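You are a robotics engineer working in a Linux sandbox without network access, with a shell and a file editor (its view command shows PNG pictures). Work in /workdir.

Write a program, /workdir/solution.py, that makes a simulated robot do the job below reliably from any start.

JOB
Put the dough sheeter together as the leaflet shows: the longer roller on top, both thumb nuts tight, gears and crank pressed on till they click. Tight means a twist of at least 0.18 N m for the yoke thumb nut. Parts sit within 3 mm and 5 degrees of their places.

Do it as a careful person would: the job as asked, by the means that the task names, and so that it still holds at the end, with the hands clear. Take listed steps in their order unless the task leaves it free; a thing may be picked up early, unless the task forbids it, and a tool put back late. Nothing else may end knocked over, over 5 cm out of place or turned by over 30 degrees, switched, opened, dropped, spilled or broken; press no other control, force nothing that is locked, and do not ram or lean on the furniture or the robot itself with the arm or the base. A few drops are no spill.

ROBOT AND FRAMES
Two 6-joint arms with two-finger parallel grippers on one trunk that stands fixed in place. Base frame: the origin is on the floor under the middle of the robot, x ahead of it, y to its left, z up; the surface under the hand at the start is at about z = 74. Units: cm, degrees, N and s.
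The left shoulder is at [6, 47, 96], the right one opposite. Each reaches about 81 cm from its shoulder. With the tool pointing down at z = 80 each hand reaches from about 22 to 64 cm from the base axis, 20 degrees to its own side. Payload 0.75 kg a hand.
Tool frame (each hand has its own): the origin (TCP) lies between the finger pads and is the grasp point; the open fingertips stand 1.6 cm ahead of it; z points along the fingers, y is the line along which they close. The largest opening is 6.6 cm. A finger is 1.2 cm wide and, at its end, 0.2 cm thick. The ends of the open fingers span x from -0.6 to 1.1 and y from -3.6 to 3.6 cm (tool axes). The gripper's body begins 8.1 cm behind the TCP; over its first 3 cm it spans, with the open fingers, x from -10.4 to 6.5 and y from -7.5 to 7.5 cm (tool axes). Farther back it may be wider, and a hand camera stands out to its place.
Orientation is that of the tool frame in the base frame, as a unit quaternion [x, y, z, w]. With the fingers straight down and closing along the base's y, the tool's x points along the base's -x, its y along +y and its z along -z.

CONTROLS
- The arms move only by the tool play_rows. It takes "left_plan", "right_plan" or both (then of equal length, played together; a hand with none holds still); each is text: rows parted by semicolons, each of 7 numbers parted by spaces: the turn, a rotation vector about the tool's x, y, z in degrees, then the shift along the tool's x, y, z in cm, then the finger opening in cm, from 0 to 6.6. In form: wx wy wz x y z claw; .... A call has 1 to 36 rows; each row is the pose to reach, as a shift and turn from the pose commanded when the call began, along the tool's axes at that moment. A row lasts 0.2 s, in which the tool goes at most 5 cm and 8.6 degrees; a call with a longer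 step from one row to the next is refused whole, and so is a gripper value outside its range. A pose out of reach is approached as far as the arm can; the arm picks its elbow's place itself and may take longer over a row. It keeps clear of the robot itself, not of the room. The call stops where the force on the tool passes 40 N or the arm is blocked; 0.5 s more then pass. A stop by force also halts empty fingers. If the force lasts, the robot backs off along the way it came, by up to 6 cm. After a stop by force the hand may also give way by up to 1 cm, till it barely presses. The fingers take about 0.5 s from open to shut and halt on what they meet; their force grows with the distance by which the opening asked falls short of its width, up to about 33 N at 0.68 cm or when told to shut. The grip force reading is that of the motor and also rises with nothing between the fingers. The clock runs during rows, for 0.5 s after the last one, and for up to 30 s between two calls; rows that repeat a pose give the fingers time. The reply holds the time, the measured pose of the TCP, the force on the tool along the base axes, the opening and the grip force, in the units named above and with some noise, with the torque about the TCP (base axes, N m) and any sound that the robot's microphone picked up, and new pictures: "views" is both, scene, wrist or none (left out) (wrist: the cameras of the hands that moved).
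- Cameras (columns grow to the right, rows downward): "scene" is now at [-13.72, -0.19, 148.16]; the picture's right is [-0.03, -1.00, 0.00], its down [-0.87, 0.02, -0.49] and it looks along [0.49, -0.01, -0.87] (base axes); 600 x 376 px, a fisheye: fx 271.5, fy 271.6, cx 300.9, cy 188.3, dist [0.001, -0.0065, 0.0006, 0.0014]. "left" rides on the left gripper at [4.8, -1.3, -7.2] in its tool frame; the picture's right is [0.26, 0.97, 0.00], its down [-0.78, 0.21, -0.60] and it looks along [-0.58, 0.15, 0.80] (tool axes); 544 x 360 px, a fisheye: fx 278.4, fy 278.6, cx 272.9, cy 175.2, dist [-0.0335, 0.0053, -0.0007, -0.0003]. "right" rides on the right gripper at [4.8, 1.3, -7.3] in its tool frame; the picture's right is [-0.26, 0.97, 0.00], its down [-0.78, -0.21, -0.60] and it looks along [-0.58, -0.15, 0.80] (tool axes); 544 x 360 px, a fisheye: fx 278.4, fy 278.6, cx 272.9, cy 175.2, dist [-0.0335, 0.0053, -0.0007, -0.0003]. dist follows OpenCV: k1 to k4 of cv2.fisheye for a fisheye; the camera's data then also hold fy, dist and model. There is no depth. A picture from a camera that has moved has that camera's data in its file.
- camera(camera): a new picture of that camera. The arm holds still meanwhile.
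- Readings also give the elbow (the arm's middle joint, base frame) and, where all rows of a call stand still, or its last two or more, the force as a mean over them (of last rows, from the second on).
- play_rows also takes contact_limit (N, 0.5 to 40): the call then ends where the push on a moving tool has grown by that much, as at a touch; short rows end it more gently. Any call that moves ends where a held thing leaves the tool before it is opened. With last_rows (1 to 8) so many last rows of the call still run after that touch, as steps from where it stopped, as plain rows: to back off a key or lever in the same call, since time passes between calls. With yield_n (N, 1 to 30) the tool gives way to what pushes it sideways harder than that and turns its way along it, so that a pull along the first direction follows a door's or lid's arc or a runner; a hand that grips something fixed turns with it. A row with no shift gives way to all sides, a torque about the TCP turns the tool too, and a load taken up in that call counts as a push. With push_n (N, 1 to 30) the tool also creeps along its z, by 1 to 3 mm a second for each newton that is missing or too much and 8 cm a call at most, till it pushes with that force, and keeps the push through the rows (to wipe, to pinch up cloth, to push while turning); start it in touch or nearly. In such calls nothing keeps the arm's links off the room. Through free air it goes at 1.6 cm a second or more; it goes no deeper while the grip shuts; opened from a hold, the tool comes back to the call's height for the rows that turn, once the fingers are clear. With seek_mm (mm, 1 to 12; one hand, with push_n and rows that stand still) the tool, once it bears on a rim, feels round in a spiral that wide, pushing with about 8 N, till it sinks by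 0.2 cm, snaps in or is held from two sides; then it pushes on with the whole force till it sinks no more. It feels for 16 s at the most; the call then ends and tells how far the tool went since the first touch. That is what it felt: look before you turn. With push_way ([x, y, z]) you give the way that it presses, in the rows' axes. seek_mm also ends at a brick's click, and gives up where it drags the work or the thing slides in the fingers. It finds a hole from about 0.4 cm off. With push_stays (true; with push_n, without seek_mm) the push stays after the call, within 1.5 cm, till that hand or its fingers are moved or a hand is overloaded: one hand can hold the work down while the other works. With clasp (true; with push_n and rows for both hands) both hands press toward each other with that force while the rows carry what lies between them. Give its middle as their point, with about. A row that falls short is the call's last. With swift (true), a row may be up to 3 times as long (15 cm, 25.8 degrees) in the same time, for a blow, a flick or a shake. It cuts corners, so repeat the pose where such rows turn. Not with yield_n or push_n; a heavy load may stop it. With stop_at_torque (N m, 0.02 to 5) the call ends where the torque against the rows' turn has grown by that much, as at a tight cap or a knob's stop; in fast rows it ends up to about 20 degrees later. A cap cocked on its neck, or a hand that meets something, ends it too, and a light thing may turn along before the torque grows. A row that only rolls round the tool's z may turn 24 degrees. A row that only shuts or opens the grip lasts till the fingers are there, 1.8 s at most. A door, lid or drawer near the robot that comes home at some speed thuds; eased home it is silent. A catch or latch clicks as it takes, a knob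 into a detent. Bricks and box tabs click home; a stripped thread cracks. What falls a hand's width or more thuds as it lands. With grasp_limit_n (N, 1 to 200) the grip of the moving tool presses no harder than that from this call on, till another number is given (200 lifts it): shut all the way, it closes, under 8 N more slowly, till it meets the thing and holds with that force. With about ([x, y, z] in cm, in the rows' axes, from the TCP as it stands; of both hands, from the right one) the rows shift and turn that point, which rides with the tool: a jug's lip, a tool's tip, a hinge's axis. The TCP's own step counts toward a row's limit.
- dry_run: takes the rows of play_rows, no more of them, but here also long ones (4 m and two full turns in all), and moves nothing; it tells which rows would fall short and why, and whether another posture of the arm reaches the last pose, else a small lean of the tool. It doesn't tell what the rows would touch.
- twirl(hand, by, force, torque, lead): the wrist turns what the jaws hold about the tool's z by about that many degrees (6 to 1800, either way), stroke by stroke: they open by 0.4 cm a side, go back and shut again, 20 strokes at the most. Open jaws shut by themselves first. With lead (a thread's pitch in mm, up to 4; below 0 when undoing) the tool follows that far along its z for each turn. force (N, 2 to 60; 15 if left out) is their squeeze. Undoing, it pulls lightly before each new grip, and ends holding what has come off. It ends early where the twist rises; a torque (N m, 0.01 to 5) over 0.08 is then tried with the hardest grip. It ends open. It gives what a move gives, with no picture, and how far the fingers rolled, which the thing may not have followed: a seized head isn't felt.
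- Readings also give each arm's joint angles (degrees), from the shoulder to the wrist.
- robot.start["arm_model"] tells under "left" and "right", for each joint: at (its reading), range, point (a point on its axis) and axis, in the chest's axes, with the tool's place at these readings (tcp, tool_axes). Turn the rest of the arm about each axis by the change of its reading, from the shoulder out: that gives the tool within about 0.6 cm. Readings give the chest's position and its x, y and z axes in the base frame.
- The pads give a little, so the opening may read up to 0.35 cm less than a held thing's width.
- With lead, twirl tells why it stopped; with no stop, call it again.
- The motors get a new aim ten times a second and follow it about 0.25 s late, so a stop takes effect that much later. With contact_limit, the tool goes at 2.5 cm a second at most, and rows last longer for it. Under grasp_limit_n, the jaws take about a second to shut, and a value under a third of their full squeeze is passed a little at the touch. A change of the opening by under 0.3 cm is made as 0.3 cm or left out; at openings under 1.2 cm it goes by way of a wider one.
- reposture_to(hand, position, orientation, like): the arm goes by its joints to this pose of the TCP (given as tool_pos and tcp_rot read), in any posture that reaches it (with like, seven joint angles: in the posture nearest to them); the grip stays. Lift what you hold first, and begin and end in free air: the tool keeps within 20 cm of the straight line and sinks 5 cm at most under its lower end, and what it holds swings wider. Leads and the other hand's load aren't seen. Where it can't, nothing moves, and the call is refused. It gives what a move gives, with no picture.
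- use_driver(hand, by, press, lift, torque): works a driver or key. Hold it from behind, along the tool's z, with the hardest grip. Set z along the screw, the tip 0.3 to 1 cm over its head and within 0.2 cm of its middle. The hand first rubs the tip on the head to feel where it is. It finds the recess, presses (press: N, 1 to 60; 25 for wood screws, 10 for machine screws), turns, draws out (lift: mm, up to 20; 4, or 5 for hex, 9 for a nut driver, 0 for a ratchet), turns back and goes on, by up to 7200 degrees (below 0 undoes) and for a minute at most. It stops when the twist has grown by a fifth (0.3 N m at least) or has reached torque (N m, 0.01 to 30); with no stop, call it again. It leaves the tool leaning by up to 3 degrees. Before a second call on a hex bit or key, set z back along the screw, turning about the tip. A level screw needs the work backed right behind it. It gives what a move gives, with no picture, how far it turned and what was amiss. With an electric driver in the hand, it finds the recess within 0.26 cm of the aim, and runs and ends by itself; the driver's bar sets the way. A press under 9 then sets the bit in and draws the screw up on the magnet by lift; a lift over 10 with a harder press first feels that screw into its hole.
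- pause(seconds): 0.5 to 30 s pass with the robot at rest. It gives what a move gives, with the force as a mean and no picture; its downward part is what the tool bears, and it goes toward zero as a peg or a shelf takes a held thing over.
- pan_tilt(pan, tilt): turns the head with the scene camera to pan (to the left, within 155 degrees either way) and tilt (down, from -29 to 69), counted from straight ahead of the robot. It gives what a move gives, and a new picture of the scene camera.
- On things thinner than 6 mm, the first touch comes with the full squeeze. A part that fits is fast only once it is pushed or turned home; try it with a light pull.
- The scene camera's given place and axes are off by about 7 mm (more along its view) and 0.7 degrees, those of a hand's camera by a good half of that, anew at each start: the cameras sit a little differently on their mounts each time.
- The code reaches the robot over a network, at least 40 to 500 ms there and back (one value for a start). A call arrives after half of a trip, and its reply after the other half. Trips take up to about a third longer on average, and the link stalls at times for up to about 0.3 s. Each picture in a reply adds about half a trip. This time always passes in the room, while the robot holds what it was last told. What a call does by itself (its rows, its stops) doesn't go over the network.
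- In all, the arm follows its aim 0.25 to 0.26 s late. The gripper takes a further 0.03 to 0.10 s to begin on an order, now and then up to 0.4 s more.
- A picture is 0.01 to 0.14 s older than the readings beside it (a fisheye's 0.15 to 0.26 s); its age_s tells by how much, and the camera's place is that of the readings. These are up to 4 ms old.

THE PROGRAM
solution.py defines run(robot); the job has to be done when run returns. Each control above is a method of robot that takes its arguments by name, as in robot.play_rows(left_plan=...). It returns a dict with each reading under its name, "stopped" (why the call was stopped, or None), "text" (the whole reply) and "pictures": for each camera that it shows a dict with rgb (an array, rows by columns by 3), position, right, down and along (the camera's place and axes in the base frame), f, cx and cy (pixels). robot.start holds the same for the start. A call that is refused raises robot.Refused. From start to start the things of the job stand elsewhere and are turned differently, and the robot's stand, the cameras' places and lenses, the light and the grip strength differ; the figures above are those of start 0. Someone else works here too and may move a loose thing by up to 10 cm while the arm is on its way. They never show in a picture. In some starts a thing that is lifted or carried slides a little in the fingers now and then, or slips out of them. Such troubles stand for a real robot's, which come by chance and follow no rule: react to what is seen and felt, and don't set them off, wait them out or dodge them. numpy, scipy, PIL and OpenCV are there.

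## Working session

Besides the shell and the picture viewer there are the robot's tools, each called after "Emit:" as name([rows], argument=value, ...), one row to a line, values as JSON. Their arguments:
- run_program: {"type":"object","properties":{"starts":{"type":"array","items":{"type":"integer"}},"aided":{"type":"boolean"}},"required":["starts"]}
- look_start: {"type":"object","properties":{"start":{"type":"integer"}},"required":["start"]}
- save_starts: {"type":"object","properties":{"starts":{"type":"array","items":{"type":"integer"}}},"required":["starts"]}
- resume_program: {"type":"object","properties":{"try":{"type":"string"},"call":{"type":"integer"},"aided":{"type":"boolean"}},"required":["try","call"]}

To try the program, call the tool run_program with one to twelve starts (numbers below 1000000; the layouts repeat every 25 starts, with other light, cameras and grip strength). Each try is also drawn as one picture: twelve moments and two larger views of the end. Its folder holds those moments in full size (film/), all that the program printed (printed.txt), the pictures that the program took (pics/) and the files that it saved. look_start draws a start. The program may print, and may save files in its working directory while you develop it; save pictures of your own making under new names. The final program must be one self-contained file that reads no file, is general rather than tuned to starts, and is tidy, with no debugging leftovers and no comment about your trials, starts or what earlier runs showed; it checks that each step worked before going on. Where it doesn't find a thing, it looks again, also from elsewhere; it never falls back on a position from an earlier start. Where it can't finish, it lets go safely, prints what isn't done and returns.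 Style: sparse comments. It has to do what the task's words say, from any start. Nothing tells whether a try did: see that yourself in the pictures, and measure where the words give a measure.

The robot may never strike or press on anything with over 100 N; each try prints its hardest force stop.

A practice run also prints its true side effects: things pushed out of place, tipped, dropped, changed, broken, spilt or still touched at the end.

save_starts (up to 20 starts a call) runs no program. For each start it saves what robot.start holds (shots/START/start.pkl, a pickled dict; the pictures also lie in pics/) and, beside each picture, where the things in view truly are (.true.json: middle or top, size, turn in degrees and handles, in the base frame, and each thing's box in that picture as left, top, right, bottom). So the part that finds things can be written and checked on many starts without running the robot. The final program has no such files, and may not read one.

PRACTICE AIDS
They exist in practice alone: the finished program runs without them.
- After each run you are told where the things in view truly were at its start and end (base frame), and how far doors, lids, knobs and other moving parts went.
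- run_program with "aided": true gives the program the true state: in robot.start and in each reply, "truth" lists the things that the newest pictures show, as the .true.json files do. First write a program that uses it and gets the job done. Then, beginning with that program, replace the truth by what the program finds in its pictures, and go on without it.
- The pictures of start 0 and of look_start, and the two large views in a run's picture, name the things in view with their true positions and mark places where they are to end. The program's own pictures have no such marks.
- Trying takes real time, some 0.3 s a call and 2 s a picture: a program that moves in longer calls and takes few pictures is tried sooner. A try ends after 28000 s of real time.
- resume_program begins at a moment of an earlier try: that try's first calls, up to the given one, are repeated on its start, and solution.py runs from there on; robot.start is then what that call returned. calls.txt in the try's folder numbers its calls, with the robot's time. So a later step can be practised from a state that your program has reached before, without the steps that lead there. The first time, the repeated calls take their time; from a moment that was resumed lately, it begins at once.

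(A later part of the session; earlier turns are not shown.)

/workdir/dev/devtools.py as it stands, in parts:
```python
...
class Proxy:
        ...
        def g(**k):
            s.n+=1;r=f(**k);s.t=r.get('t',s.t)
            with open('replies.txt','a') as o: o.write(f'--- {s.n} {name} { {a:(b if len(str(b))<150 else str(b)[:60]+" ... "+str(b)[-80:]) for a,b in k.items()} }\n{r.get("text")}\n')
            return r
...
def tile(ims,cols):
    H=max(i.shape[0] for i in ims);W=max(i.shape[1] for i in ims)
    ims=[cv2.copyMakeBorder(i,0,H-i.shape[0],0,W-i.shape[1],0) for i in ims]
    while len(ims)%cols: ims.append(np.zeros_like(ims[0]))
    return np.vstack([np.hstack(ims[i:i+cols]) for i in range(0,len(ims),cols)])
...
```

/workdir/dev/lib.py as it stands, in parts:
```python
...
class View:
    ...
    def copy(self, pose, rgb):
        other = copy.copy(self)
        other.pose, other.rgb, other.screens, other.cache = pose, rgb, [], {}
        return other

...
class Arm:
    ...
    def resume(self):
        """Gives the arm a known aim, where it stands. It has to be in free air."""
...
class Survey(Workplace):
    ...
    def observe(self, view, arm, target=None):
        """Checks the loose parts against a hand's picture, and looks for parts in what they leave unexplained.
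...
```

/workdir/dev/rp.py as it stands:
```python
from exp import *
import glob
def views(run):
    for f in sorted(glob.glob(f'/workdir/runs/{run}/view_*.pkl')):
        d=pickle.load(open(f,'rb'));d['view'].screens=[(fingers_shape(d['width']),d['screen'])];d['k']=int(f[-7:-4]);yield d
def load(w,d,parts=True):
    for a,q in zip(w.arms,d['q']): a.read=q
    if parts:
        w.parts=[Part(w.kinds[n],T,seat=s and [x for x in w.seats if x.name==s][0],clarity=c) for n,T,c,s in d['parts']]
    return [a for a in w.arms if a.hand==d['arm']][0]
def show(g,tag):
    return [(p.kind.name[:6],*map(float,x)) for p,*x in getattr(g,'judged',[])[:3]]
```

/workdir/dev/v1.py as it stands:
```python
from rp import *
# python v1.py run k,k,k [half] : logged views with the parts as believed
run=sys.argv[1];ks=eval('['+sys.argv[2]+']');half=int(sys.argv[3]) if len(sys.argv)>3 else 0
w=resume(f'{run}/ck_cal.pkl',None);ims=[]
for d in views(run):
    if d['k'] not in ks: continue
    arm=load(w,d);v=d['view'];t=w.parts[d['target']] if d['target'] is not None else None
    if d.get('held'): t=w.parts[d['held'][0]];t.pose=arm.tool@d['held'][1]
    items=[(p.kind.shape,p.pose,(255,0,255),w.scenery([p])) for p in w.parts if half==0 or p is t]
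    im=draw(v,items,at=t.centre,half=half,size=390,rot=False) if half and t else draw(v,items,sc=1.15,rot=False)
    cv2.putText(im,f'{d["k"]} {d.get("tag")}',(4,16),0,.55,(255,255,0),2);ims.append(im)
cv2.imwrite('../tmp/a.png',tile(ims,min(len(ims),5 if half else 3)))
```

```bash
cd /workdir/dev; python v1.py 047_start105 74,75,76,77,94,95; grep -n "def lay\b" -A32 ../src/80_handle.py; cat ../src/65_spot.py
```

```text
102:    def lay(self, stance):
103-        arm = stance.arm
104-        part = self.held[arm]
105-        self.move(arm, arm.chain.joints(stance.clear))
106-        arm.way_out = stance.clear
107-        arm.slide(shift(0.4 * Z) @ stance.tool, pace=1.2)
108-        arm.slide(shift(-0.15 * Z) @ stance.tool, pace=0.3)
109-        say('  laid', stance.pose[:3, 3], err(arm, stance.tool), arm.reading('wrist_force'))  # dbg
110-        self.let_go(arm, self.widest(part, stance) + 0.1)
111-        part.pose = shift((TABLE - part.kind.lowest(stance.pose)) * Z) @ stance.pose
112-        arm.back_out()
113-        self.observe(arm.look(), arm, part)
114-
115-    def lay_aside(self):
116-        for arm, part in list(self.held.items()):
117-            self.lay(Planner(self, part).aside(arm))
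118-
119-    def give_up(self, arm):
120-        """Opens the hand. A part that was entering its seat is looked for there first, any other on the table."""
121-        part = self.held[arm]
122-        self.let_go(arm, arm.width + 0.6)
123-        if part.seat:
124-            part.pose = part.home
125-        else:
126-            self.forget(part)
127-
128-    def recover(self):
129-        """After a setback: backs out into free air. A hand that stays caught lets go."""
130-        for arm in self.arms:
131-            for attempt in range(4):
132-                if arm in self.held and (arm.width < 0.15 or attempt == 2):
133-                    self.give_up(arm)
134-                if arm.way_out is None:


# ---------------------------------------------------------------- finding parts in a picture

# Mean and spread of redness, blueness and lightness, as logarithms and against the table's colour.
COLOURS = {'table': ((0, 0, -0.1), (0.022, 0.032, 0.3)), 'brass': ((0.15, -0.7, -0.5), (0.07, 0.25, 0.35)),
           'white': ((-0.07, 0.19, -0.1), (0.035, 0.055, 0.33)), 'black': ((-0.08, 0.24, -1.4), (0.05, 0.1, 0.35)),
           'green': ((-0.55, 0, -0.55), (0.15, 0.08, 0.3)), 'red': ((0.9, 0.2, -1.2), (0.25, 0.12, 0.4)),
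           'wood': ((0.15, -0.05, -0.6), (0.04, 0.06, 0.35))}
TABLE_TINT = 0.28, -0.84
SHINING = 'white', 'steel'
YAWS = turns_about(Z, 10)


def colour_shares(rgb, table):
    """How likely each pixel is of each colour; most of the pixels marked by table must show the table.

    A channel that is burnt out may be any amount brighter. Where only blue is left, white is what outshines the table
    round it; glare marks table so bright that it may hide something white.
    """
    smooth = cv2.GaussianBlur(rgb.astype(np.float32), (0, 0), 0.7)
    (red, green, blue), burnt = np.moveaxis(np.log(smooth + 8), 2, 0), np.moveaxis(smooth > 249, 2, 0)
    level = float(np.median(blue[table]))
    redness, blueness = red - 0.97 * green, blue - 1.1 * green
    for tint, usual, lost in zip((redness, blueness), TABLE_TINT, burnt):
        tint -= np.median(np.r_[tint[table & ~lost & (blue > level - 0.6) & (np.abs(tint - usual) < 0.2)], np.full(100, usual)])
    lightness = (blue - level - blueness) / 1.1
    odds = {}
    for name, (mean, spread) in COLOURS.items():
        unseen = burnt[1] * np.maximum(0, blueness - mean[1]) / 1.1
        misses = redness - mean[0] - 0.97 * unseen, blueness - mean[1] - 1.1 * unseen, lightness - mean[2] + unseen
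        misses = [np.where(lost, np.maximum(miss, 0), miss) / s for miss, lost, s in zip(misses, burnt[[0, 2, 1]], spread)]
        odds[name] = (1 + sum(miss * miss for miss in misses) / 6) ** -4.5 / float(np.prod(spread))
    chequers = np.uint8(np.indices(table.shape).sum(0) % 2 * 255)
    around = cv2.medianBlur(np.where(table & (blue > level - 0.3), rgb[..., 2], chequers), 101)
    pale, bright = burnt[1] * np.clip((blueness - 0.08) / 0.07, 0, 1), np.clip((smooth[..., 2] - around - 6) / 10, 0, 1)
    total = sum(odds.values())
    shares = {name: (1 - pale) * odd / total for name, odd in odds.items()}
    shares['white'] += pale * bright
    shares['table'] += pale * (1 - bright)
    return shares | {'steel': shares['white'] + shares['black'], 'pale': pale, 'glare': burnt[2] * pale * (1 - bright),
                     'bare': shares['table'] * np.clip(2.8 * lightness + 1.8, 0.15, 1)}


def fatten(mask, pixels):
    return cv2.dilate(mask.astype(np.uint8), np.ones((2 * pixels + 1,) * 2, np.uint8)) > 0


def paint(size, outlines):
    mask = np.zeros(size[::-1], np.uint8)
    for pixels in outlines:
        cv2.fillConvexPoly(mask, cv2.convexHull((8 * pixels).astype(np.int32)), 1, cv2.LINE_8, 3)
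    return mask


class Glance:
    """What a picture shows of the table top; free marks the pixels of it that no known part accounts for."""

    def __init__(self, view, top, scenery):
        self.view, self.top, self.free, self.scenery = view, top, top.copy(), list(scenery)
        self.shares, self.undecided = colour_shares(view.rgb, top), []

    def silhouette(self, solids, T):
        if angle_between(carry(T, solids[0].mean(0)) - self.view.eye, self.view.pose[:3, 2]) > 80:
            solids = []
        return paint(self.view.size, (self.view.pixels(carry(T, corners)) for corners in solids)) > 0

    def account_for(self, part):
        self.free &= ~fatten(self.silhouette(part.kind.shape.solids, part.pose), 3)
        self.scenery.append((part.kind.shape, part.pose))

    def shown(self, points):
        pixels = self.view.pixels(points)
        return self.view.inside(pixels) & self.view.lookup(self.top, pixels)

    def scale(self, point):
        return self.view.focal[0] / norm(point - self.view.eye)

    def clarity(self, part):
        """Pixels per cm, less for a part that is cut off."""
        return self.scale(part.centre) * self.shown(carry(part.pose, part.kind.outline)).mean() ** 2

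    def dazzle(self, part):
        """How much of a part that may shine white is burnt out."""
        mask = self.silhouette(part.kind.painted, part.pose)
        return self.shares['pale'][mask].sum() / (mask.sum() + 1) * (part.kind.colour in SHINING)

    def evidence(self, kind):
        bare = self.shares['bare'] - self.shares['glare'] * (kind.colour in SHINING)
        return (self.shares[kind.colour] - bare * (0.3 if kind.colour == 'steel' else 1)) * self.free

    def agreement(self, part):
        """How far the part's colour fills what is free of its silhouette (-1 to 1), and the sum of that."""
        mask = self.silhouette(part.kind.painted, part.pose)
        total = self.evidence(part.kind)[mask].sum()
        return total / ((mask & self.free).sum() + 0.1 * mask.sum() + 1), total

    def surround(self, part):
        """How much of what lies round the part is table."""
        mask = self.silhouette(part.kind.shape.solids, part.pose)
        ring = fatten(mask, 3 + int(0.6 * self.scale(part.centre))) & ~fatten(mask, 2) & self.free
        return (self.shares['table'] + self.shares['wood'] * (part.kind.colour == 'steel'))[ring].sum() / (ring.sum() + 1)

    def blobs(self, colour):
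        """The middles of the patches of a colour, the largest first."""
        mask = cv2.morphologyEx(((self.shares[colour] > 0.6) & self.free).astype(np.uint8), cv2.MORPH_OPEN, np.ones((3, 3)))
        _, labels, stats, middles = cv2.connectedComponentsWithStats(mask)
        for i in 1 + np.argsort(-stats[1:, cv2.CC_STAT_AREA]):
            scale = self.scale(self.view.on_level(middles[i], TABLE))
            if scale > 5.5 and self.free[labels == i].sum() > (1.2 * scale) ** 2:
                yield middles[i]

    def match(self, kind, poses, reach):
        """Slides each pose over the table to where its silhouette covers most of its colour."""
        view, evidence = self.view, self.evidence(kind)
        middles = carry(poses, np.vstack(kind.painted).mean(0))
        reach = int(reach * self.scale(middles[0])) + 1
        outlines = [view.pixels(carry(poses, corners)) for corners in kind.painted]
        scores, moved = [], []
        for k, (T, middle) in enumerate(zip(poses, middles)):
            every = np.vstack([pixels[k] for pixels in outlines])
            corner, size = np.floor(every.min(0)), np.ptp(every, axis=0).astype(int) + 2
            window = cv2.warpAffine(evidence, np.c_[np.eye(2), reach - corner], size + 2 * reach, flags=cv2.INTER_NEAREST)
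            template = paint(size, (pixels[k] - corner for pixels in outlines)).astype(np.float32)
            _, score, _, at = cv2.minMaxLoc(cv2.matchTemplate(window, template, cv2.TM_CCORR))
            scores.append(score)
            moved.append(shift(view.on_level(view.pixels(middle) + at - reach, middle[2]) - middle) @ T)
        return np.array(scores), np.array(moved)

    def guesses(self, kind, pixel, level):
        """Unlike poses of a kind that would explain the patch at a pixel."""
        found = []
        for rest in kind.rests:
            poses = YAWS @ rest
            middles = carry(poses, np.vstack(kind.painted).mean(0))
            poses = shift(self.view.on_level(pixel, level + middles[0, 2]) - middles) @ poses
            scores, poses = self.match(kind, self.match(kind, poses, 0.6 * kind.shape.radius)[1], 0.4)
            peaks = (scores >= np.roll(scores, 1)) & (scores >= np.roll(scores, -1))
            found += zip(scores[peaks], poses[peaks])
        found.sort(key=lambda guess: -guess[0])
        unlike = []
        for score, T in found:
            if score > 0.7 * found[0][0] and len(unlike) < 8 and not any(kind.alike(T, other) for other in unlike):
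                unlike.append(T)
        return unlike

    def refine(self, kind, T):
        about = shift(carry(T, kind.shape.centre))
        if kind.colour == 'steel':
            axes = about @ spin(Z, np.degrees(np.arctan2(T[1, 2], T[0, 2])))
            steps = lattice(np.arange(-3, 3.1, 0.25), np.arange(-2, 2.1, 0.2), [0], [0], [0], np.arange(-6, 6.1, 2))
            starts = rank_moves(self.view, kind.shape, T, axes @ twist(steps) @ inverse(axes), self.scenery, keep=2)
        else:
            starts = [T]
        return max((fit_edges([self.view], kind.shape, T, [0.3, 0.3, 0.01, 0.15, 0.15, 6], about, self.scenery, (5, 3, 2))
                    for T in starts), key=lambda fit: fit.quality)

    def best(self, candidates, favourite=None):
        """The part that colour and edges bear out best, of some pairs of kind and pose; None if none will do."""
        judged = []
        for kind, T in candidates + ([(favourite.kind, favourite.pose)] if favourite else []):
            fit = self.refine(kind, T)
            part = Part(kind, fit.pose)
            judged.append((part, fit.quality, *self.agreement(part)))
        most = max((max(total, 3 * self.scale(part.centre) ** 2) for part, *_, total in judged), default=1)

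        def merit(entry):
            part, quality, _, total = entry
            same = favourite is not None and favourite.matches(part)
            return quality + total / most + 0.06 * part.kind.upright(part.pose) + 0.08 * same

        judged.sort(key=merit, reverse=True)
        self.judged = [(e[0], round(merit(e), 2), round(e[1], 2), round(float(e[2]), 2), round(float(self.surround(e[0])), 2)) for e in judged[:4]]  # dbg
        for part, quality, agreement, _ in judged[:1]:
            part.clarity = self.clarity(part) * quality
            known, dazzle = favourite is not None and favourite.matches(part), self.dazzle(part)
            enough = 0.1 if quality > 0.64 else 0.3 if known or part.kind.shape.radius > 6 else 0.45
            if (quality > 0.5 - 0.08 * known - 0.12 * dazzle and agreement > enough - 0.5 * dazzle
                    and (known or (part.clarity > 2.2 and self.surround(part) > 0.55))):
                return part

    def find(self, pixel, kinds, favourite=None):
        if kinds[0].colour == 'steel':
            return self.roller(pixel, kinds, favourite)
        return self.best([(kind, T) for kind in kinds for T in self.guesses(kind, pixel, TABLE)], favourite)

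    def roller(self, pixel, kinds, favourite):
        """A roller at a patch of steel. Wood beside it puts it on its rest, and its shaft tells which it is."""
        found = self.best([] if favourite else [(kinds[0], T) for T in self.guesses(kinds[0], pixel, TABLE + 0.4)[:2]], favourite)
        if found is None:
            return None
        view, T = self.view, found.pose
        along, across = T[:3, 2], np.cross(Z, T[:3, 2])
        middle = T[:3, 3]
        beside = [view.pixels(middle + np.arange(-4, 4.1)[:, None] * along + side * across - 1.2 * Z) for side in (-2.8, 2.8)]
        raised = max(view.lookup(self.shares['wood'], pixels).mean() for pixels in beside) > 0.5
        T = (shift(view.on_level(view.pixels(middle), TABLE + 1.8 + 0.78 * raised))
             @ spin(Z, np.degrees(np.arctan2(along[1], along[0]))) @ spin(Y, 90))
        found.pose = self.refine(found.kind, T).pose
        ends = [self.shaft_end(found, side) for side in SIDES]
        self.ends = np.round(ends, 1)  # dbg
        told = [(kind, found.pose @ spin(Y, 180 * (ends[1] > ends[0]))) for kind in kinds
                if abs(max(ends) - np.vstack(kind.shape.solids)[:, 2].max()) < 0.55 and min(ends) < JOURNAL + 0.9]
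        if not told and not favourite:
            self.account_for(found)
            self.undecided.append(found)
            return None
        part = self.best(told or [(found.kind, found.pose)])
        if part:
            part.certain = favourite is not None and favourite.matches(part) and (favourite.certain or bool(told))
        return part

    def shaft_end(self, roller, side):
        """How far from a roller's middle its shaft ends on one side; 0 unless it stands out against the table."""
        view, T, steps = self.view, roller.pose, np.arange(JOURNAL, 13.5, 0.1)
        axis = T[:3, 3] + side * steps[:, None] * T[:3, 2]
        across = unit(np.cross(axis[0] - view.eye, T[:3, 2]))
        middle, beside = (view.pixels(axis[:, None] + offsets[:, None] * across)
                          for offsets in (np.arange(-0.36, 0.37, 0.06), np.array([-1.1, 1.1])))
        end = np.r_[0, np.cumsum(view.lookup(self.shares['steel'], middle).max(1)[:-1] - 0.5)].argmax()
        stretch = slice(min(end + 9, 36))
        open_table = self.top & ~self.silhouette(roller.kind.shape.solids[:1], T)
        plain = (view.inside(middle[stretch]).all() and view.lookup(open_table, middle[stretch]).all()
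                 and view.lookup(self.shares['steel'], beside[stretch]).mean() < 0.2)
        aslant = abs(1 / np.tan(np.radians(angle_between(axis[end] - view.eye, T[:3, 2]))))
        return (steps[end] - 0.45 * aslant) * (plain and aslant < 2 and norm(middle[-1, 6] - middle[0, 6]) > 16)
```

View /workdir/tmp/a.png

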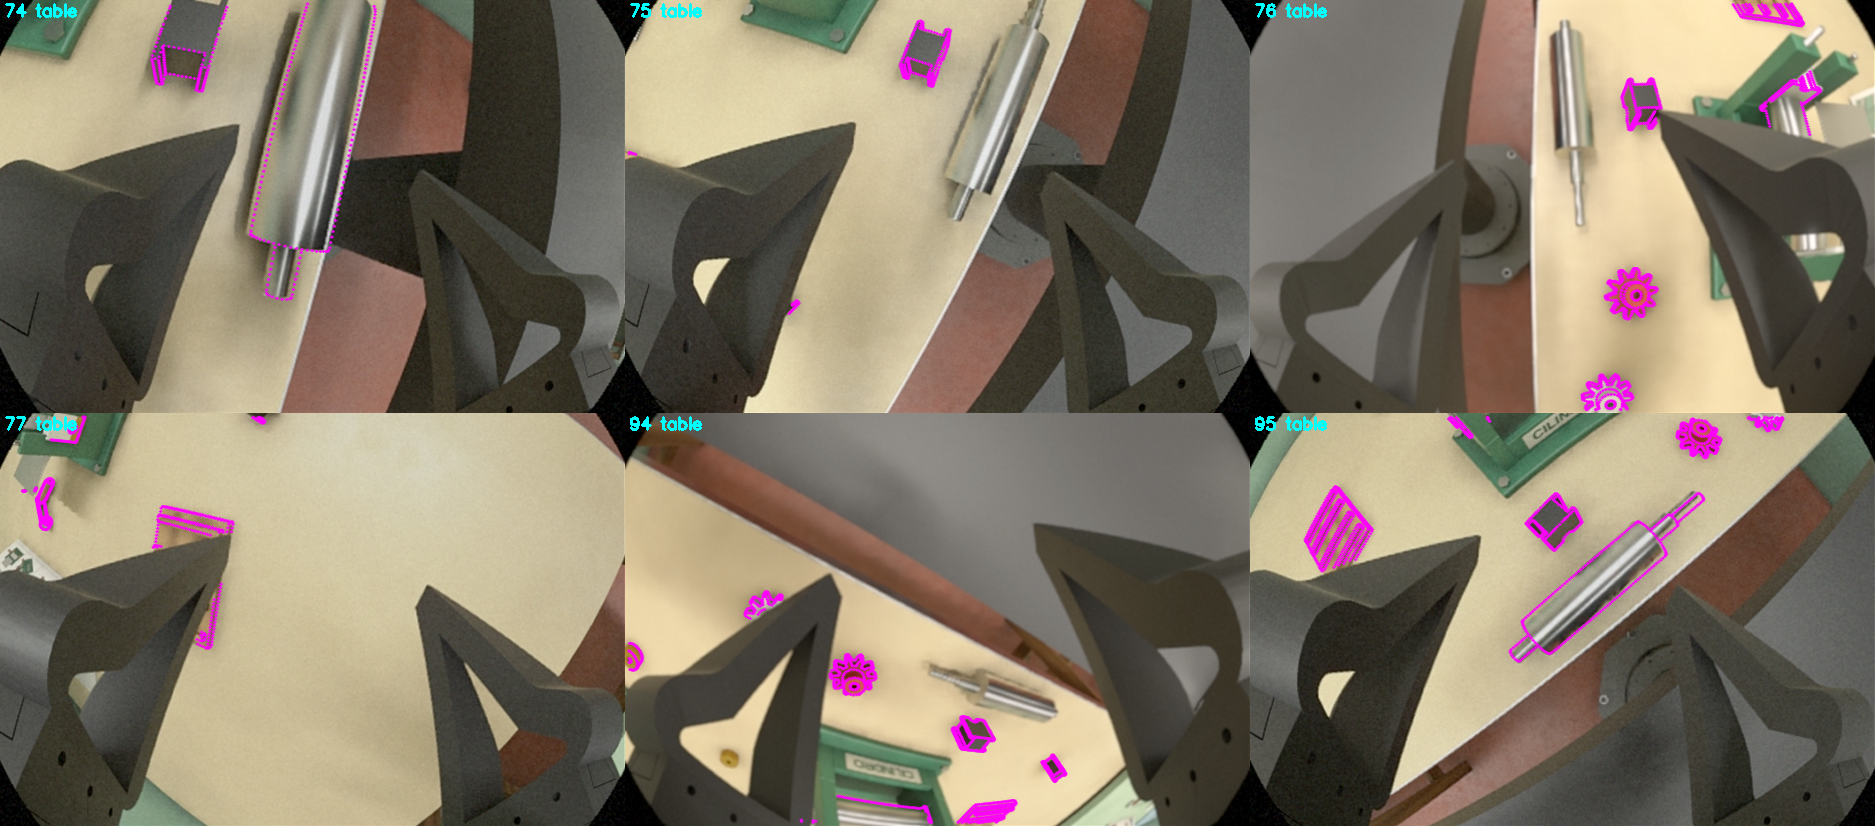

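```bash
cd /workdir/dev; cat exp.py; cat > v7.py <<'E'
from rp import *
import lib
run=sys.argv[1];ks=eval('['+sys.argv[2]+']');colour=sys.argv[3]
w=resume(f'{run}/ck_cal.pkl',None);ims=[]
def spy(g,c,pixel,found):
    if c==colour: print('  ',c,np.round(pixel),found and found.kind.name,show(g,''),getattr(g,'ends',None))
    spy.g=g
lib.spy=spy
for d in views(run):
    if d['k'] not in ks: continue
    arm=load(w,d);v=d['view'];t=w.parts[d['target']] if d['target'] is not None else None
    print(d['k']);w.observe(v,arm,t);g=spy.g
    im=v.rgb[...,::-1].copy();ims.append(im)
    ims.append(np.uint8(255*np.dstack([g.shares[colour],g.shares['bare'],g.top*0.5])))
cv2.imwrite('../tmp/a.png',tile(ims,4))
E
python v7.py 047_start105 74,75,76,94 steel
```

```text
from devtools import *
n_dbg=[0];n_view=[0]
def dbg(name,view,items,at,half=80):
    n_dbg[0]+=1;cv2.imwrite(f'dbg_{n_dbg[0]:03d}_{name}.png',draw(view,items,at=at,half=half,size=380))
def pack(parts): return [(p.kind.name,p.pose,p.clarity,p.seat and p.seat.name) for p in parts]
def log_view(w,view,arm,target,tag):
    n_view[0]+=1;v=copy.copy(view);v.cache={};v.screens=[];held=w.held.get(arm)
    if tag!='table' or target: lib.say(f'  [view {n_view[0]} {tag}]')
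    pickle.dump(dict(view=v,tag=tag,arm=arm.hand,width=arm.width,screen=view.screens[0][1],q=[a.read for a in w.arms],parts=pack(w.parts),target=target and w.parts.index(target),held=held and (w.parts.index(held),held.grasp),n=w.robot.n),open(f'view_{n_view[0]:03d}.pkl','wb'))
def keep(w,name): save(w,name)
def fmt(a): return [np.round(x,2) if isinstance(x,(float,np.floating)) else x for x in a]
def say(*a):
    with open('log.txt','a') as f: print(*fmt(a),file=f)
def note(*a): say(*a);print(*fmt(a),flush=True)
def hook(): lib.dbg=dbg;lib.log_view=log_view;lib.keep=keep;lib.say=say;lib.note=note
def start(robot):
    hook();return Assembly(Proxy(robot))
def job(w):
    import traceback,resource
    try: w.assemble();note('DONE')
    except Exception as e: note('FAILED',repr(e),'call',w.robot.n);say(traceback.format_exc());print(traceback.format_exc().splitlines()[-3][-90:]) if not isinstance(e,Setback) else 0
    try: w.persist(w.clear_hands,tries=4)
    except Exception as e: note('NOT CLEAR',repr(e));say(traceback.format_exc())
    note('t',w.robot.t,'cpu',round(time.process_time()),'views',n_view[0],'MB',resource.getrusage(0).ru_maxrss//1000)
def resume(path,robot):
    if robot is not None: hook()
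    w=restore('/workdir/runs/'+path,robot);K=make_kinds();S=make_seats(K)
    for p in w.parts:
        p.kind=K[p.kind.name];p.seat=p.seat and [s for s in S if s.name==p.seat.name][0]
    w.done=[s for s in S if s.name in [x.name for x in getattr(w,'done',[])]]
    w.kinds,w.seats=K,S;w.raked=[]
    ys=CELLS[0,w.top.sum(0)>20,1];w.flanks=np.array([ys.min(initial=-58)-3,ys.max(initial=58)+3])
    return w
def extra(arm): return arm.reply['text'].split('head pan')[1].split('\n')[1:]
def compare(w,P,verbose=False):
    out=[];bad=0
    off=np.median([min((p.centre-t.centre for p in w.parts if p.kind.name==t.kind.name),key=norm,default=np.zeros(3)) for t in P],0)
    for t in P:
        c=[p for p in w.parts if p.kind.name==t.kind.name and norm(p.centre-t.centre)<2.5]
        if not c: out.append(f'{t.kind.name}:MISSING');bad+=1;continue
        p=c[0];d=untwist(inverse(t.pose)@p.pose@p.kind.turns);a=norm(d[:,3:],axis=1).min();e=norm(p.centre-t.centre-off)
        if a>8 or e>.6: bad+=1
        if a>8 or e>.6 or verbose: out.append(f'{t.kind.name}:{e:.1f}/{a:.0f}/c{p.clarity:.0f}')
    out+=[f'EXTRA {p.kind.name} {p.centre[:2].round()}' for p in w.parts if not any(p.kind.name==t.kind.name and norm(p.centre-t.centre)<2.5 for t in P)]
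    return f'bad {bad} off {off} '+' '.join(out)
74
   steel [283.  67.] None [('upper ', 1.82, 0.76, 0.68, 0.47)] [0.  8.8]
   steel [287. 142.] None [('lower ', 1.61, 0.64, 0.59, 0.6), ('lower ', 1.59, 0.53, 0.64, 0.52)] [0.  8.8]
   steel [226. 107.] None [('lower ', 1.46, 0.4, 0.37, 0.32), ('lower ', 1.05, 0.38, 0.29, 0.22)] [0.  8.8]
75
   steel [334. 137.] None [('lower ', 1.37, 0.31, 0.76, 0.32), ('lower ', 1.33, 0.4, 0.64, 0.49)] None
   steel [299.  90.] None [('lower ', 1.38, 0.39, 0.64, 0.49), ('lower ', 1.37, 0.31, 0.73, 0.3)] None
76
   steel [228. 184.] None [('lower ', 1.36, 0.3, 0.65, 0.36), ('lower ', 1.26, 0.25, 0.68, 0.37)] None
   steel [279.  94.] None [('lower ', 1.32, 0.26, 0.7, 0.3), ('lower ', 1.11, 0.31, 0.46, 0.27)] None
94
   steel [204. 146.] None [('lower ', 1.46, 0.4, 0.12, 0.46), ('lower ', 1.38, 0.37, 0.12, 0.44)] None
   steel [341. 252.] upper roller [('upper ', 1.61, 0.55, 0.47, 0.98)] [11.8  0. ]
   steel [389. 244.] None [('lower ', 1.06, 0.26, 0.06, 0.46), ('lower ', 1.05, 0.27, 0.06, 0.52)] [11.8  0. ]
```

View /workdir/tmp/a.png

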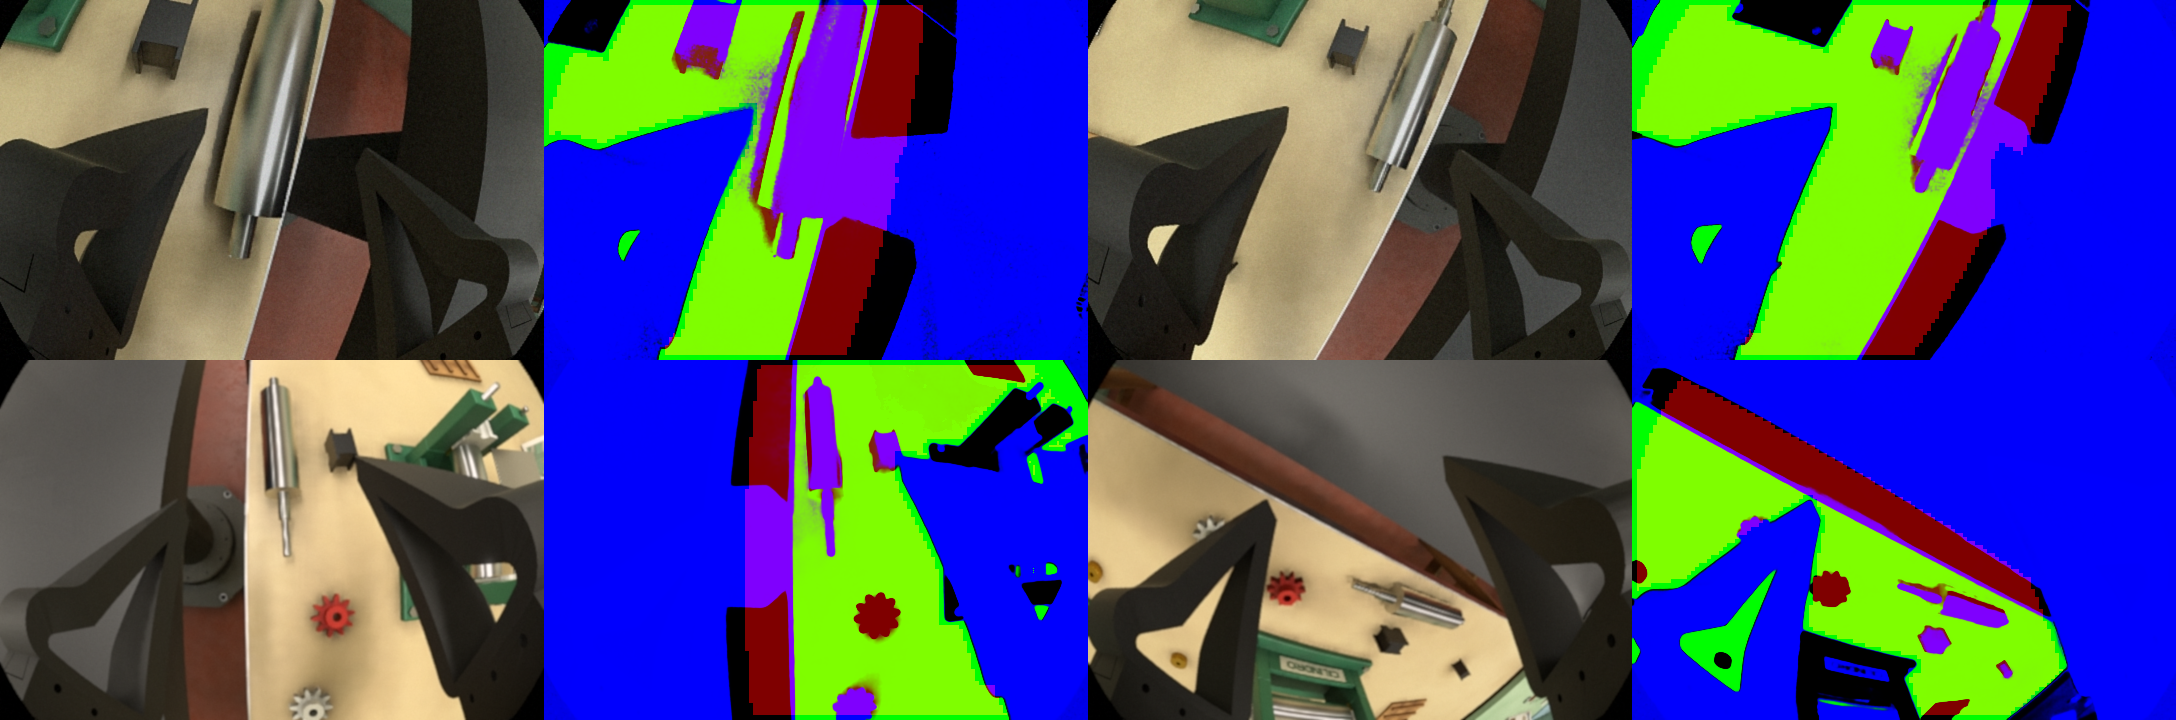

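```bash
cd /workdir; cat src/72_plan.py; grep -n "def furniture" -A16 src/*.py
```

```text
# ---------------------------------------------------------------- choosing arm and grip

HOVER = 5.5
RELAY_COST = 12


def posture_cost(arm, q, load=0.0):
    room = slack(q - arm.offsets)
    strains = (10 - room) / 5, (60 - q[..., 2]) / 15, (shoulder_torque(q, load) - LIFT_LIMIT + 0.5) / 0.45
    return np.where(room > 1.2, (np.maximum(0, strains) ** 2).sum(0), np.inf)


@dataclass(eq=False)
class Site:
    """Poses of a part that serve alike, each with a cost; at a seat also with the shift that takes the part clear."""
    poses: np.ndarray
    costs: np.ndarray
    seat: Seat = None
    outs: np.ndarray = None

    def exits(self, tools, i):
        """Tool poses from which to come and to which to go, the best first."""
        if self.seat:
            return [shift(self.outs[i]) @ tools]
        back = -tools[..., :3, 2]
        return [shift(far * unit(back + up * Z)) @ tools for far, up in ((HOVER, 0.3), (HOVER, 0), (HOVER, 3), (2.5, 0))]


def table_site(kind, pose, cost=0.0):
    return Site(pose @ kind.turns, np.full(len(kind.turns), cost))


def seat_site(seat, frame, turns=None):
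    turns = next(t for t in (turns, seat.turns, seat.kind.turns) if t is not None)
    shorts = np.repeat(seat.shorts, len(turns))
    outs = -(seat.depth + 3 - shorts)[:, None] * (frame[:3, :3] @ seat.way)
    return Site(frame @ products(seat.short_by(seat.shorts), turns), 1.5 * shorts, seat, outs)


@dataclass
class Stance:
    """How an arm stands at a site: the part's pose, the tool's, and the tool's when it is clear."""
    cost: float = np.inf
    arm: Arm = None
    site: Site = None
    grip: Grips = None
    pose: np.ndarray = None
    tool: np.ndarray = None
    clear: np.ndarray = None


class Planner:
    """Chooses how to take one part to its seat: straight, or by laying it down and gripping it anew."""

    def __init__(self, place, part, filled=()):
        self.place, self.part, self.kind = place, part, part.kind
        bulk = place.bulk(but=[part]) + [b.at(place.frame @ seat.pose) for seat in filled for b in seat.kind.bulk]
        self.obstacles, self.standing = Obstacles(bulk), Obstacles(bulk[1:])
        balls = hand_body(3.0).balls.reshape(-1, 4)
        self.hull = balls[ConvexHull(balls[:, :3]).vertices]

    def clears_table(self, tools):
        return (tools[..., 2, :3] @ self.hull[:, :3].T - self.hull[:, 3]).min(-1) + tools[..., 2, 3] > TABLE

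    def reach_costs(self, arm, site, grips):
        """For each pose of the site and each grip, by the joints and the table alone."""
        tools = site.poses[:, None] @ grips
        costs = np.full(tools.shape[:2], np.inf)
        above = self.clears_table(tools)
        tools, i = tools[above], np.nonzero(above)[0]
        q, there = arm.chain.joints(tools), arm.chain.joints(site.exits(tools, i)[-1])
        shunned = sum(7 * np.exp(-(norm(tools[:, :3, :3] - T[:3, :3], axis=(1, 2)) / 0.5) ** 2) * (norm((tools - T)[:, :3, 3], axis=1) < 4)
                      for T in self.place.mishaps)
        strain = posture_cost(arm, np.array([q, there]), self.kind.weight * (1.25 if site.seat else 1)).max(0)
        costs[above] = np.where(np.abs(there - q).max(-1) < 50, site.costs[i] + shunned + strain, np.inf)
        return costs

    def stance(self, arm, site, grip):
        """The best pose of the site that leaves room for the hand."""
        costs = self.reach_costs(arm, site, grip.tools[None])[:, 0]
        body = hand_body(round(grip.widths + (0.5 if site.seat else SPARE), 1))
        order = [i for i in np.argsort(costs) if np.isfinite(costs[i])]
        tools = site.poses @ grip.tools
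        best = Stance()
        for i in itertools.compress(order, self.obstacles.hand_gap(body, tools[order], 0.2) > 0.1):
            for k, clear in enumerate(site.exits(tools[i], i)):
                if costs[i] + k >= best.cost:
                    break
                way = glide(tools[i], clear, 1.0)
                q = arm.chain.joints(way)
                if slack(q - arm.offsets).min() < 1 or self.obstacles.gap(arm.chain, body, q, 0.2).min() < 0.1:
                    continue
                cost = costs[i] + k
                if not site.seat:
                    if self.kind.solid.hand_gap(body, inverse(site.poses[i]) @ glide(tools[i], clear, 0.3)[:12], 0.1).min() < 0.03:
                        cost += 10 if self.part in self.place.held.values() else np.inf
                    swept = self.standing.nearest(carry(way[1:] @ inverse(grip.tools), self.kind.outline[::5]))
                    cost += 6 * (1 - self.standing.hand_gap(body, way, 1.0).min()) ** 2 + 15 * (swept.min() < 0)
                if cost < best.cost:
                    best = Stance(cost, arm, site, grip, site.poses[i], tools[i], clear)
        return best

    def random_tools(self, count):
        """Tool poses, in the part's axes, that have the fingertips somewhere in it."""
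        rng = self.place.rng
        points = carry(self.part.pose, self.kind.outline[rng.integers(len(self.kind.outline), size=(count, 2))].mean(1))
        points[:, 2] = rng.uniform(TABLE + 0.2, np.maximum(points[:, 2], TABLE + 0.6))
        return (inverse(self.part.pose) @ shift(points) @ spin(Z, rng.uniform(0, 360, count)) @ spin(X, 180 + rng.normal(0, 12, count))
                @ spin(Y, rng.uniform(-70, 60, count)) @ shift(-TIP))

    def makeshift_grips(self, count):
        """Random grips, for a part that lies awkwardly."""
        pose = self.part.pose
        site, found = Site(pose[None], np.zeros(1)), NO_GRIPS
        for some in np.array_split(self.random_tools(count), count // 4000):
            for arm in self.place.arms:
                grips = self.kind.makeshift_grips(some[np.isfinite(self.reach_costs(arm, site, some)[0])][:400])
                grips = grips[grips.gaps(self.obstacles, pose, SPARE, 0.2) > 0.1]
                found += grips[grips.gaps(self.kind.solid, EYE, SPARE, 0.1) > 0.05]
            if len(found) > 300:
                break
        return found[np.argsort(found.costs)[:120]]

    def relay_sites(self, count, drop=0.0):
        """Free places on the table or so high over it, mostly where both arms reach; dearer where a missing part may lie."""
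        place, rng, kind, n = self.place, self.place.rng, self.kind, 60 * count
        spots = np.c_[rng.uniform([23, -45], [60, 45], (n, 2)), np.full(n, TABLE + drop)]
        far = np.max([norm(spots - arm.chain.base[:3, 3], axis=1) for arm in place.arms], 0)
        spots = spots[rng.random(n) < np.where(far < 66, 1, 0.08)]
        rests = np.array(kind.rests)[np.maximum(0, rng.integers(-2, len(kind.rests), len(spots)))]
        poses = shift(spots) @ spin(Z, rng.uniform(0, 360, len(spots))) @ rests
        points = kind.outline[::len(kind.outline) // 30]
        inner, unsure = ~fatten(~place.top, 2), fatten(place.suspicion() > 0.1, 1) & (not place.complete())
        free = (T for T in poses if self.standing.nearest(carry(T, points)).min() > 3 and place.cell_values(inner, carry(T, points)).all())
        return [table_site(kind, T, 8 * place.cell_values(unsure, carry(T, points)).mean()) for T in itertools.islice(free, count)]

    def search(self, sites, grips, holder=None):
        """The cheapest chain of grips from the first site to the last: its cost and its first two stances.

        With a holder, the part is in that arm's hand, by the last of the grips.
        """
        arms = self.place.arms
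        holds = list(itertools.product(arms, range(len(grips))))
        costs = np.array([np.concatenate([self.reach_costs(arm, site, grips.tools).min(0) for arm in arms]) for site in sites])
        fees = np.array([RELAY_COST + 0.03 * norm((site.poses[0] - sites[-1].poses[0])[:3, 3]) for site in sites[:-1]] + [0])
        costs[-1, np.tile(grips.costs, len(arms)) >= MAKESHIFT] = np.inf
        stances = {}
        if holder:
            hold = holds.index((holder, len(grips) - 1))
            costs[:, np.arange(len(holds)) % len(grips) == len(grips) - 1] += np.where(np.array(arms) == holder, 0, np.inf)
            costs[0] = np.where(np.arange(len(holds)) == hold, 0, np.inf)
            stances[0, hold] = None
        for _ in range(1500):
            ahead = np.r_[np.full(len(sites) - 1, np.inf), 0]
            for _ in range(4):
                onward = (costs + (ahead + fees)[:, None])[1:]
                totals = costs + np.tile(grips.costs, len(arms)) + onward.min(0)
                ahead[:-1] = totals[:-1].min(1)
            if not np.isfinite(ahead[0]):
                break
            chain, at = [], 0
            while at != len(sites) - 1 and len(chain) < 8:
                hold = totals[at].argmin()
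                chain += [(at, hold), (1 + onward[:, hold].argmin(), hold)]
                at = chain[-1][0]
            unchecked = [link for link in chain[:1] + chain[:0:-1] if link not in stances]
            if not unchecked:
                return ahead[0], stances[chain[0]], stances[chain[1]]
            for at, hold in unchecked:
                arm, k = holds[hold]
                stances[at, hold] = self.stance(arm, sites[at], grips[k])
                costs[at, hold] = stances[at, hold].cost
                if stances[at, hold].pose is None:
                    break
        return np.inf, None, None

    def fetch(self, seat):
        """The cost of bringing the part from the table to the seat, and how to take it up."""
        start, goal, grips = table_site(self.kind, self.part.pose), seat_site(seat, self.place.frame), self.kind.grips
        best = self.search([start, goal], grips)
        for relays, samples, good in ((60, 12000, RELAY_COST), (120, 120000, 1e3)):
            if best[0] > good:
                found = self.search([start, *self.relay_sites(relays), goal], grips + self.makeshift_grips(samples))
                best = min(best, found, key=lambda plan: plan[0])
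        return best

    def onward(self, arm, seat):
        """Where to take the part that an arm holds: to its seat, or to a place on the table."""
        firm = self.part.steady and self.kind.holds_firmly(inverse(self.part.grasp))
        held = self.part.grip(arm.width, 0 if firm else MAKESHIFT)
        goal = seat_site(seat, self.place.frame)
        stance = self.stance(arm, goal, held) if firm else Stance()
        for relays, drop in ((80, 0), (80, 0.25), (240, 0.25)):
            if stance.cost > 2 * RELAY_COST:
                found = self.search([goal, *self.relay_sites(relays, drop), goal], self.kind.grips + held[None], arm)
                if found[2]:
                    return found[2]
        return stance if stance.arm else self.aside(arm)

    def aside(self, arm):
        """Where to lay down the part that an arm holds, and be done with it. If need be it drops the last bit."""
        held = self.part.grip(arm.width)
        for drop in (0, 0.25, 0.6, 1.5):
            stances = [self.stance(arm, site, held) for site in self.relay_sites(60, drop)]
            if any(stance.arm for stance in stances):
                return min(stances, key=lambda stance: stance.cost)
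        raise Setback(f'there is no place to lay the {self.kind.name} down')
src/70_cell.py:29:    def furniture(self):
src/70_cell.py-30-        """What never moves: the table, walls that may stand beside it, the robot's own stand, the frame and the leaflet."""
src/70_cell.py-31-        bulk = [crate((-50, 150), (-150, 150), (0, TABLE)), crate((-30, 17.5), (-65, 65), (77, 83.4))]
src/70_cell.py-32-        bulk += [crate((-50, 150), (y, 3 * y), (0, 200)) for y in self.flanks]
src/70_cell.py-33-        bulk += [rod(9, carry(a.nominal.base, -13 * Z), carry(a.nominal.base, 4 * Z)) for a in self.arms]
src/70_cell.py-34-        if self.calibration is None:
src/70_cell.py-35-            return bulk + [crate((20, 150), (-150, 150), (0, TABLE + 18))]
src/70_cell.py-36-        return bulk + [b.at(self.frame) for b in frame_bulk()] + [b.at(self.leaflet) for b in leaflet_bulk()]
src/70_cell.py-37-
src/70_cell.py-38-    def standing(self, but=()):
src/70_cell.py-39-        return [part for part in self.parts if part not in but and part not in self.held.values()]
src/70_cell.py-40-
src/70_cell.py-41-    def bulk(self, but=(), table=True):
src/70_cell.py-42-        return self.furniture()[not table:] + [b.at(part.pose) for part in self.standing(but) for b in part.kind.bulk]
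src/70_cell.py-43-
src/70_cell.py-44-    def obstacles(self, but=(), table=True):
src/70_cell.py-45-        return Obstacles(self.bulk(but, table))
```

```bash
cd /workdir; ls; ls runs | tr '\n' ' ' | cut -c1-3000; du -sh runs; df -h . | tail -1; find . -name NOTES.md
```

```text
NOTES.md
dev
pics
runs
shots
solution.py
src
start0
tmp
002_start1 004_start0 005_start0 006_start0 007_start3 008_start0 008_start13 008_start8 009_start0 010_start0 011_start0 011_start8 012_start0 013_start0 014_start0 015_start0 016_start0 017_start0 018_start0 019_start0 020_start0 021_start0 022_start0 023_start0 024_start0 025_start0 026_start0 027_start0 028_start0 029_start1 029_start2 029_start3 029_start4 030_start1 030_start2 030_start3 030_start5 031_start3 032_start1 032_start17 032_start21 032_start4 032_start5 032_start8 033_start8 034_start1 034_start14 034_start16 034_start18 034_start22 034_start7 035_start0 035_start10 035_start11 035_start12 035_start13 035_start15 035_start19 035_start20 035_start23 035_start24 035_start6 035_start9 036_start4 037_start26 037_start28 037_start31 037_start32 037_start33 037_start36 037_start39 037_start42 037_start43 037_start47 037_start48 037_start49 038_start48 039_start51 039_start52 039_start53 039_start55 039_start57 039_start58 039_start61 039_start64 039_start67 039_start68 039_start72 039_start73 040_start86 040_start89 046_start1017 046_start1019 046_start1075 046_start1088 046_start1095 046_start86 047_start100 047_start101 047_start102 047_start103 047_start105 047_start106 047_start107 047_start108 047_start109 047_start110 047_start111 047_start112 
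11G	runs
/dev/vda        252G   13G   69G  16% /
./NOTES.md
```

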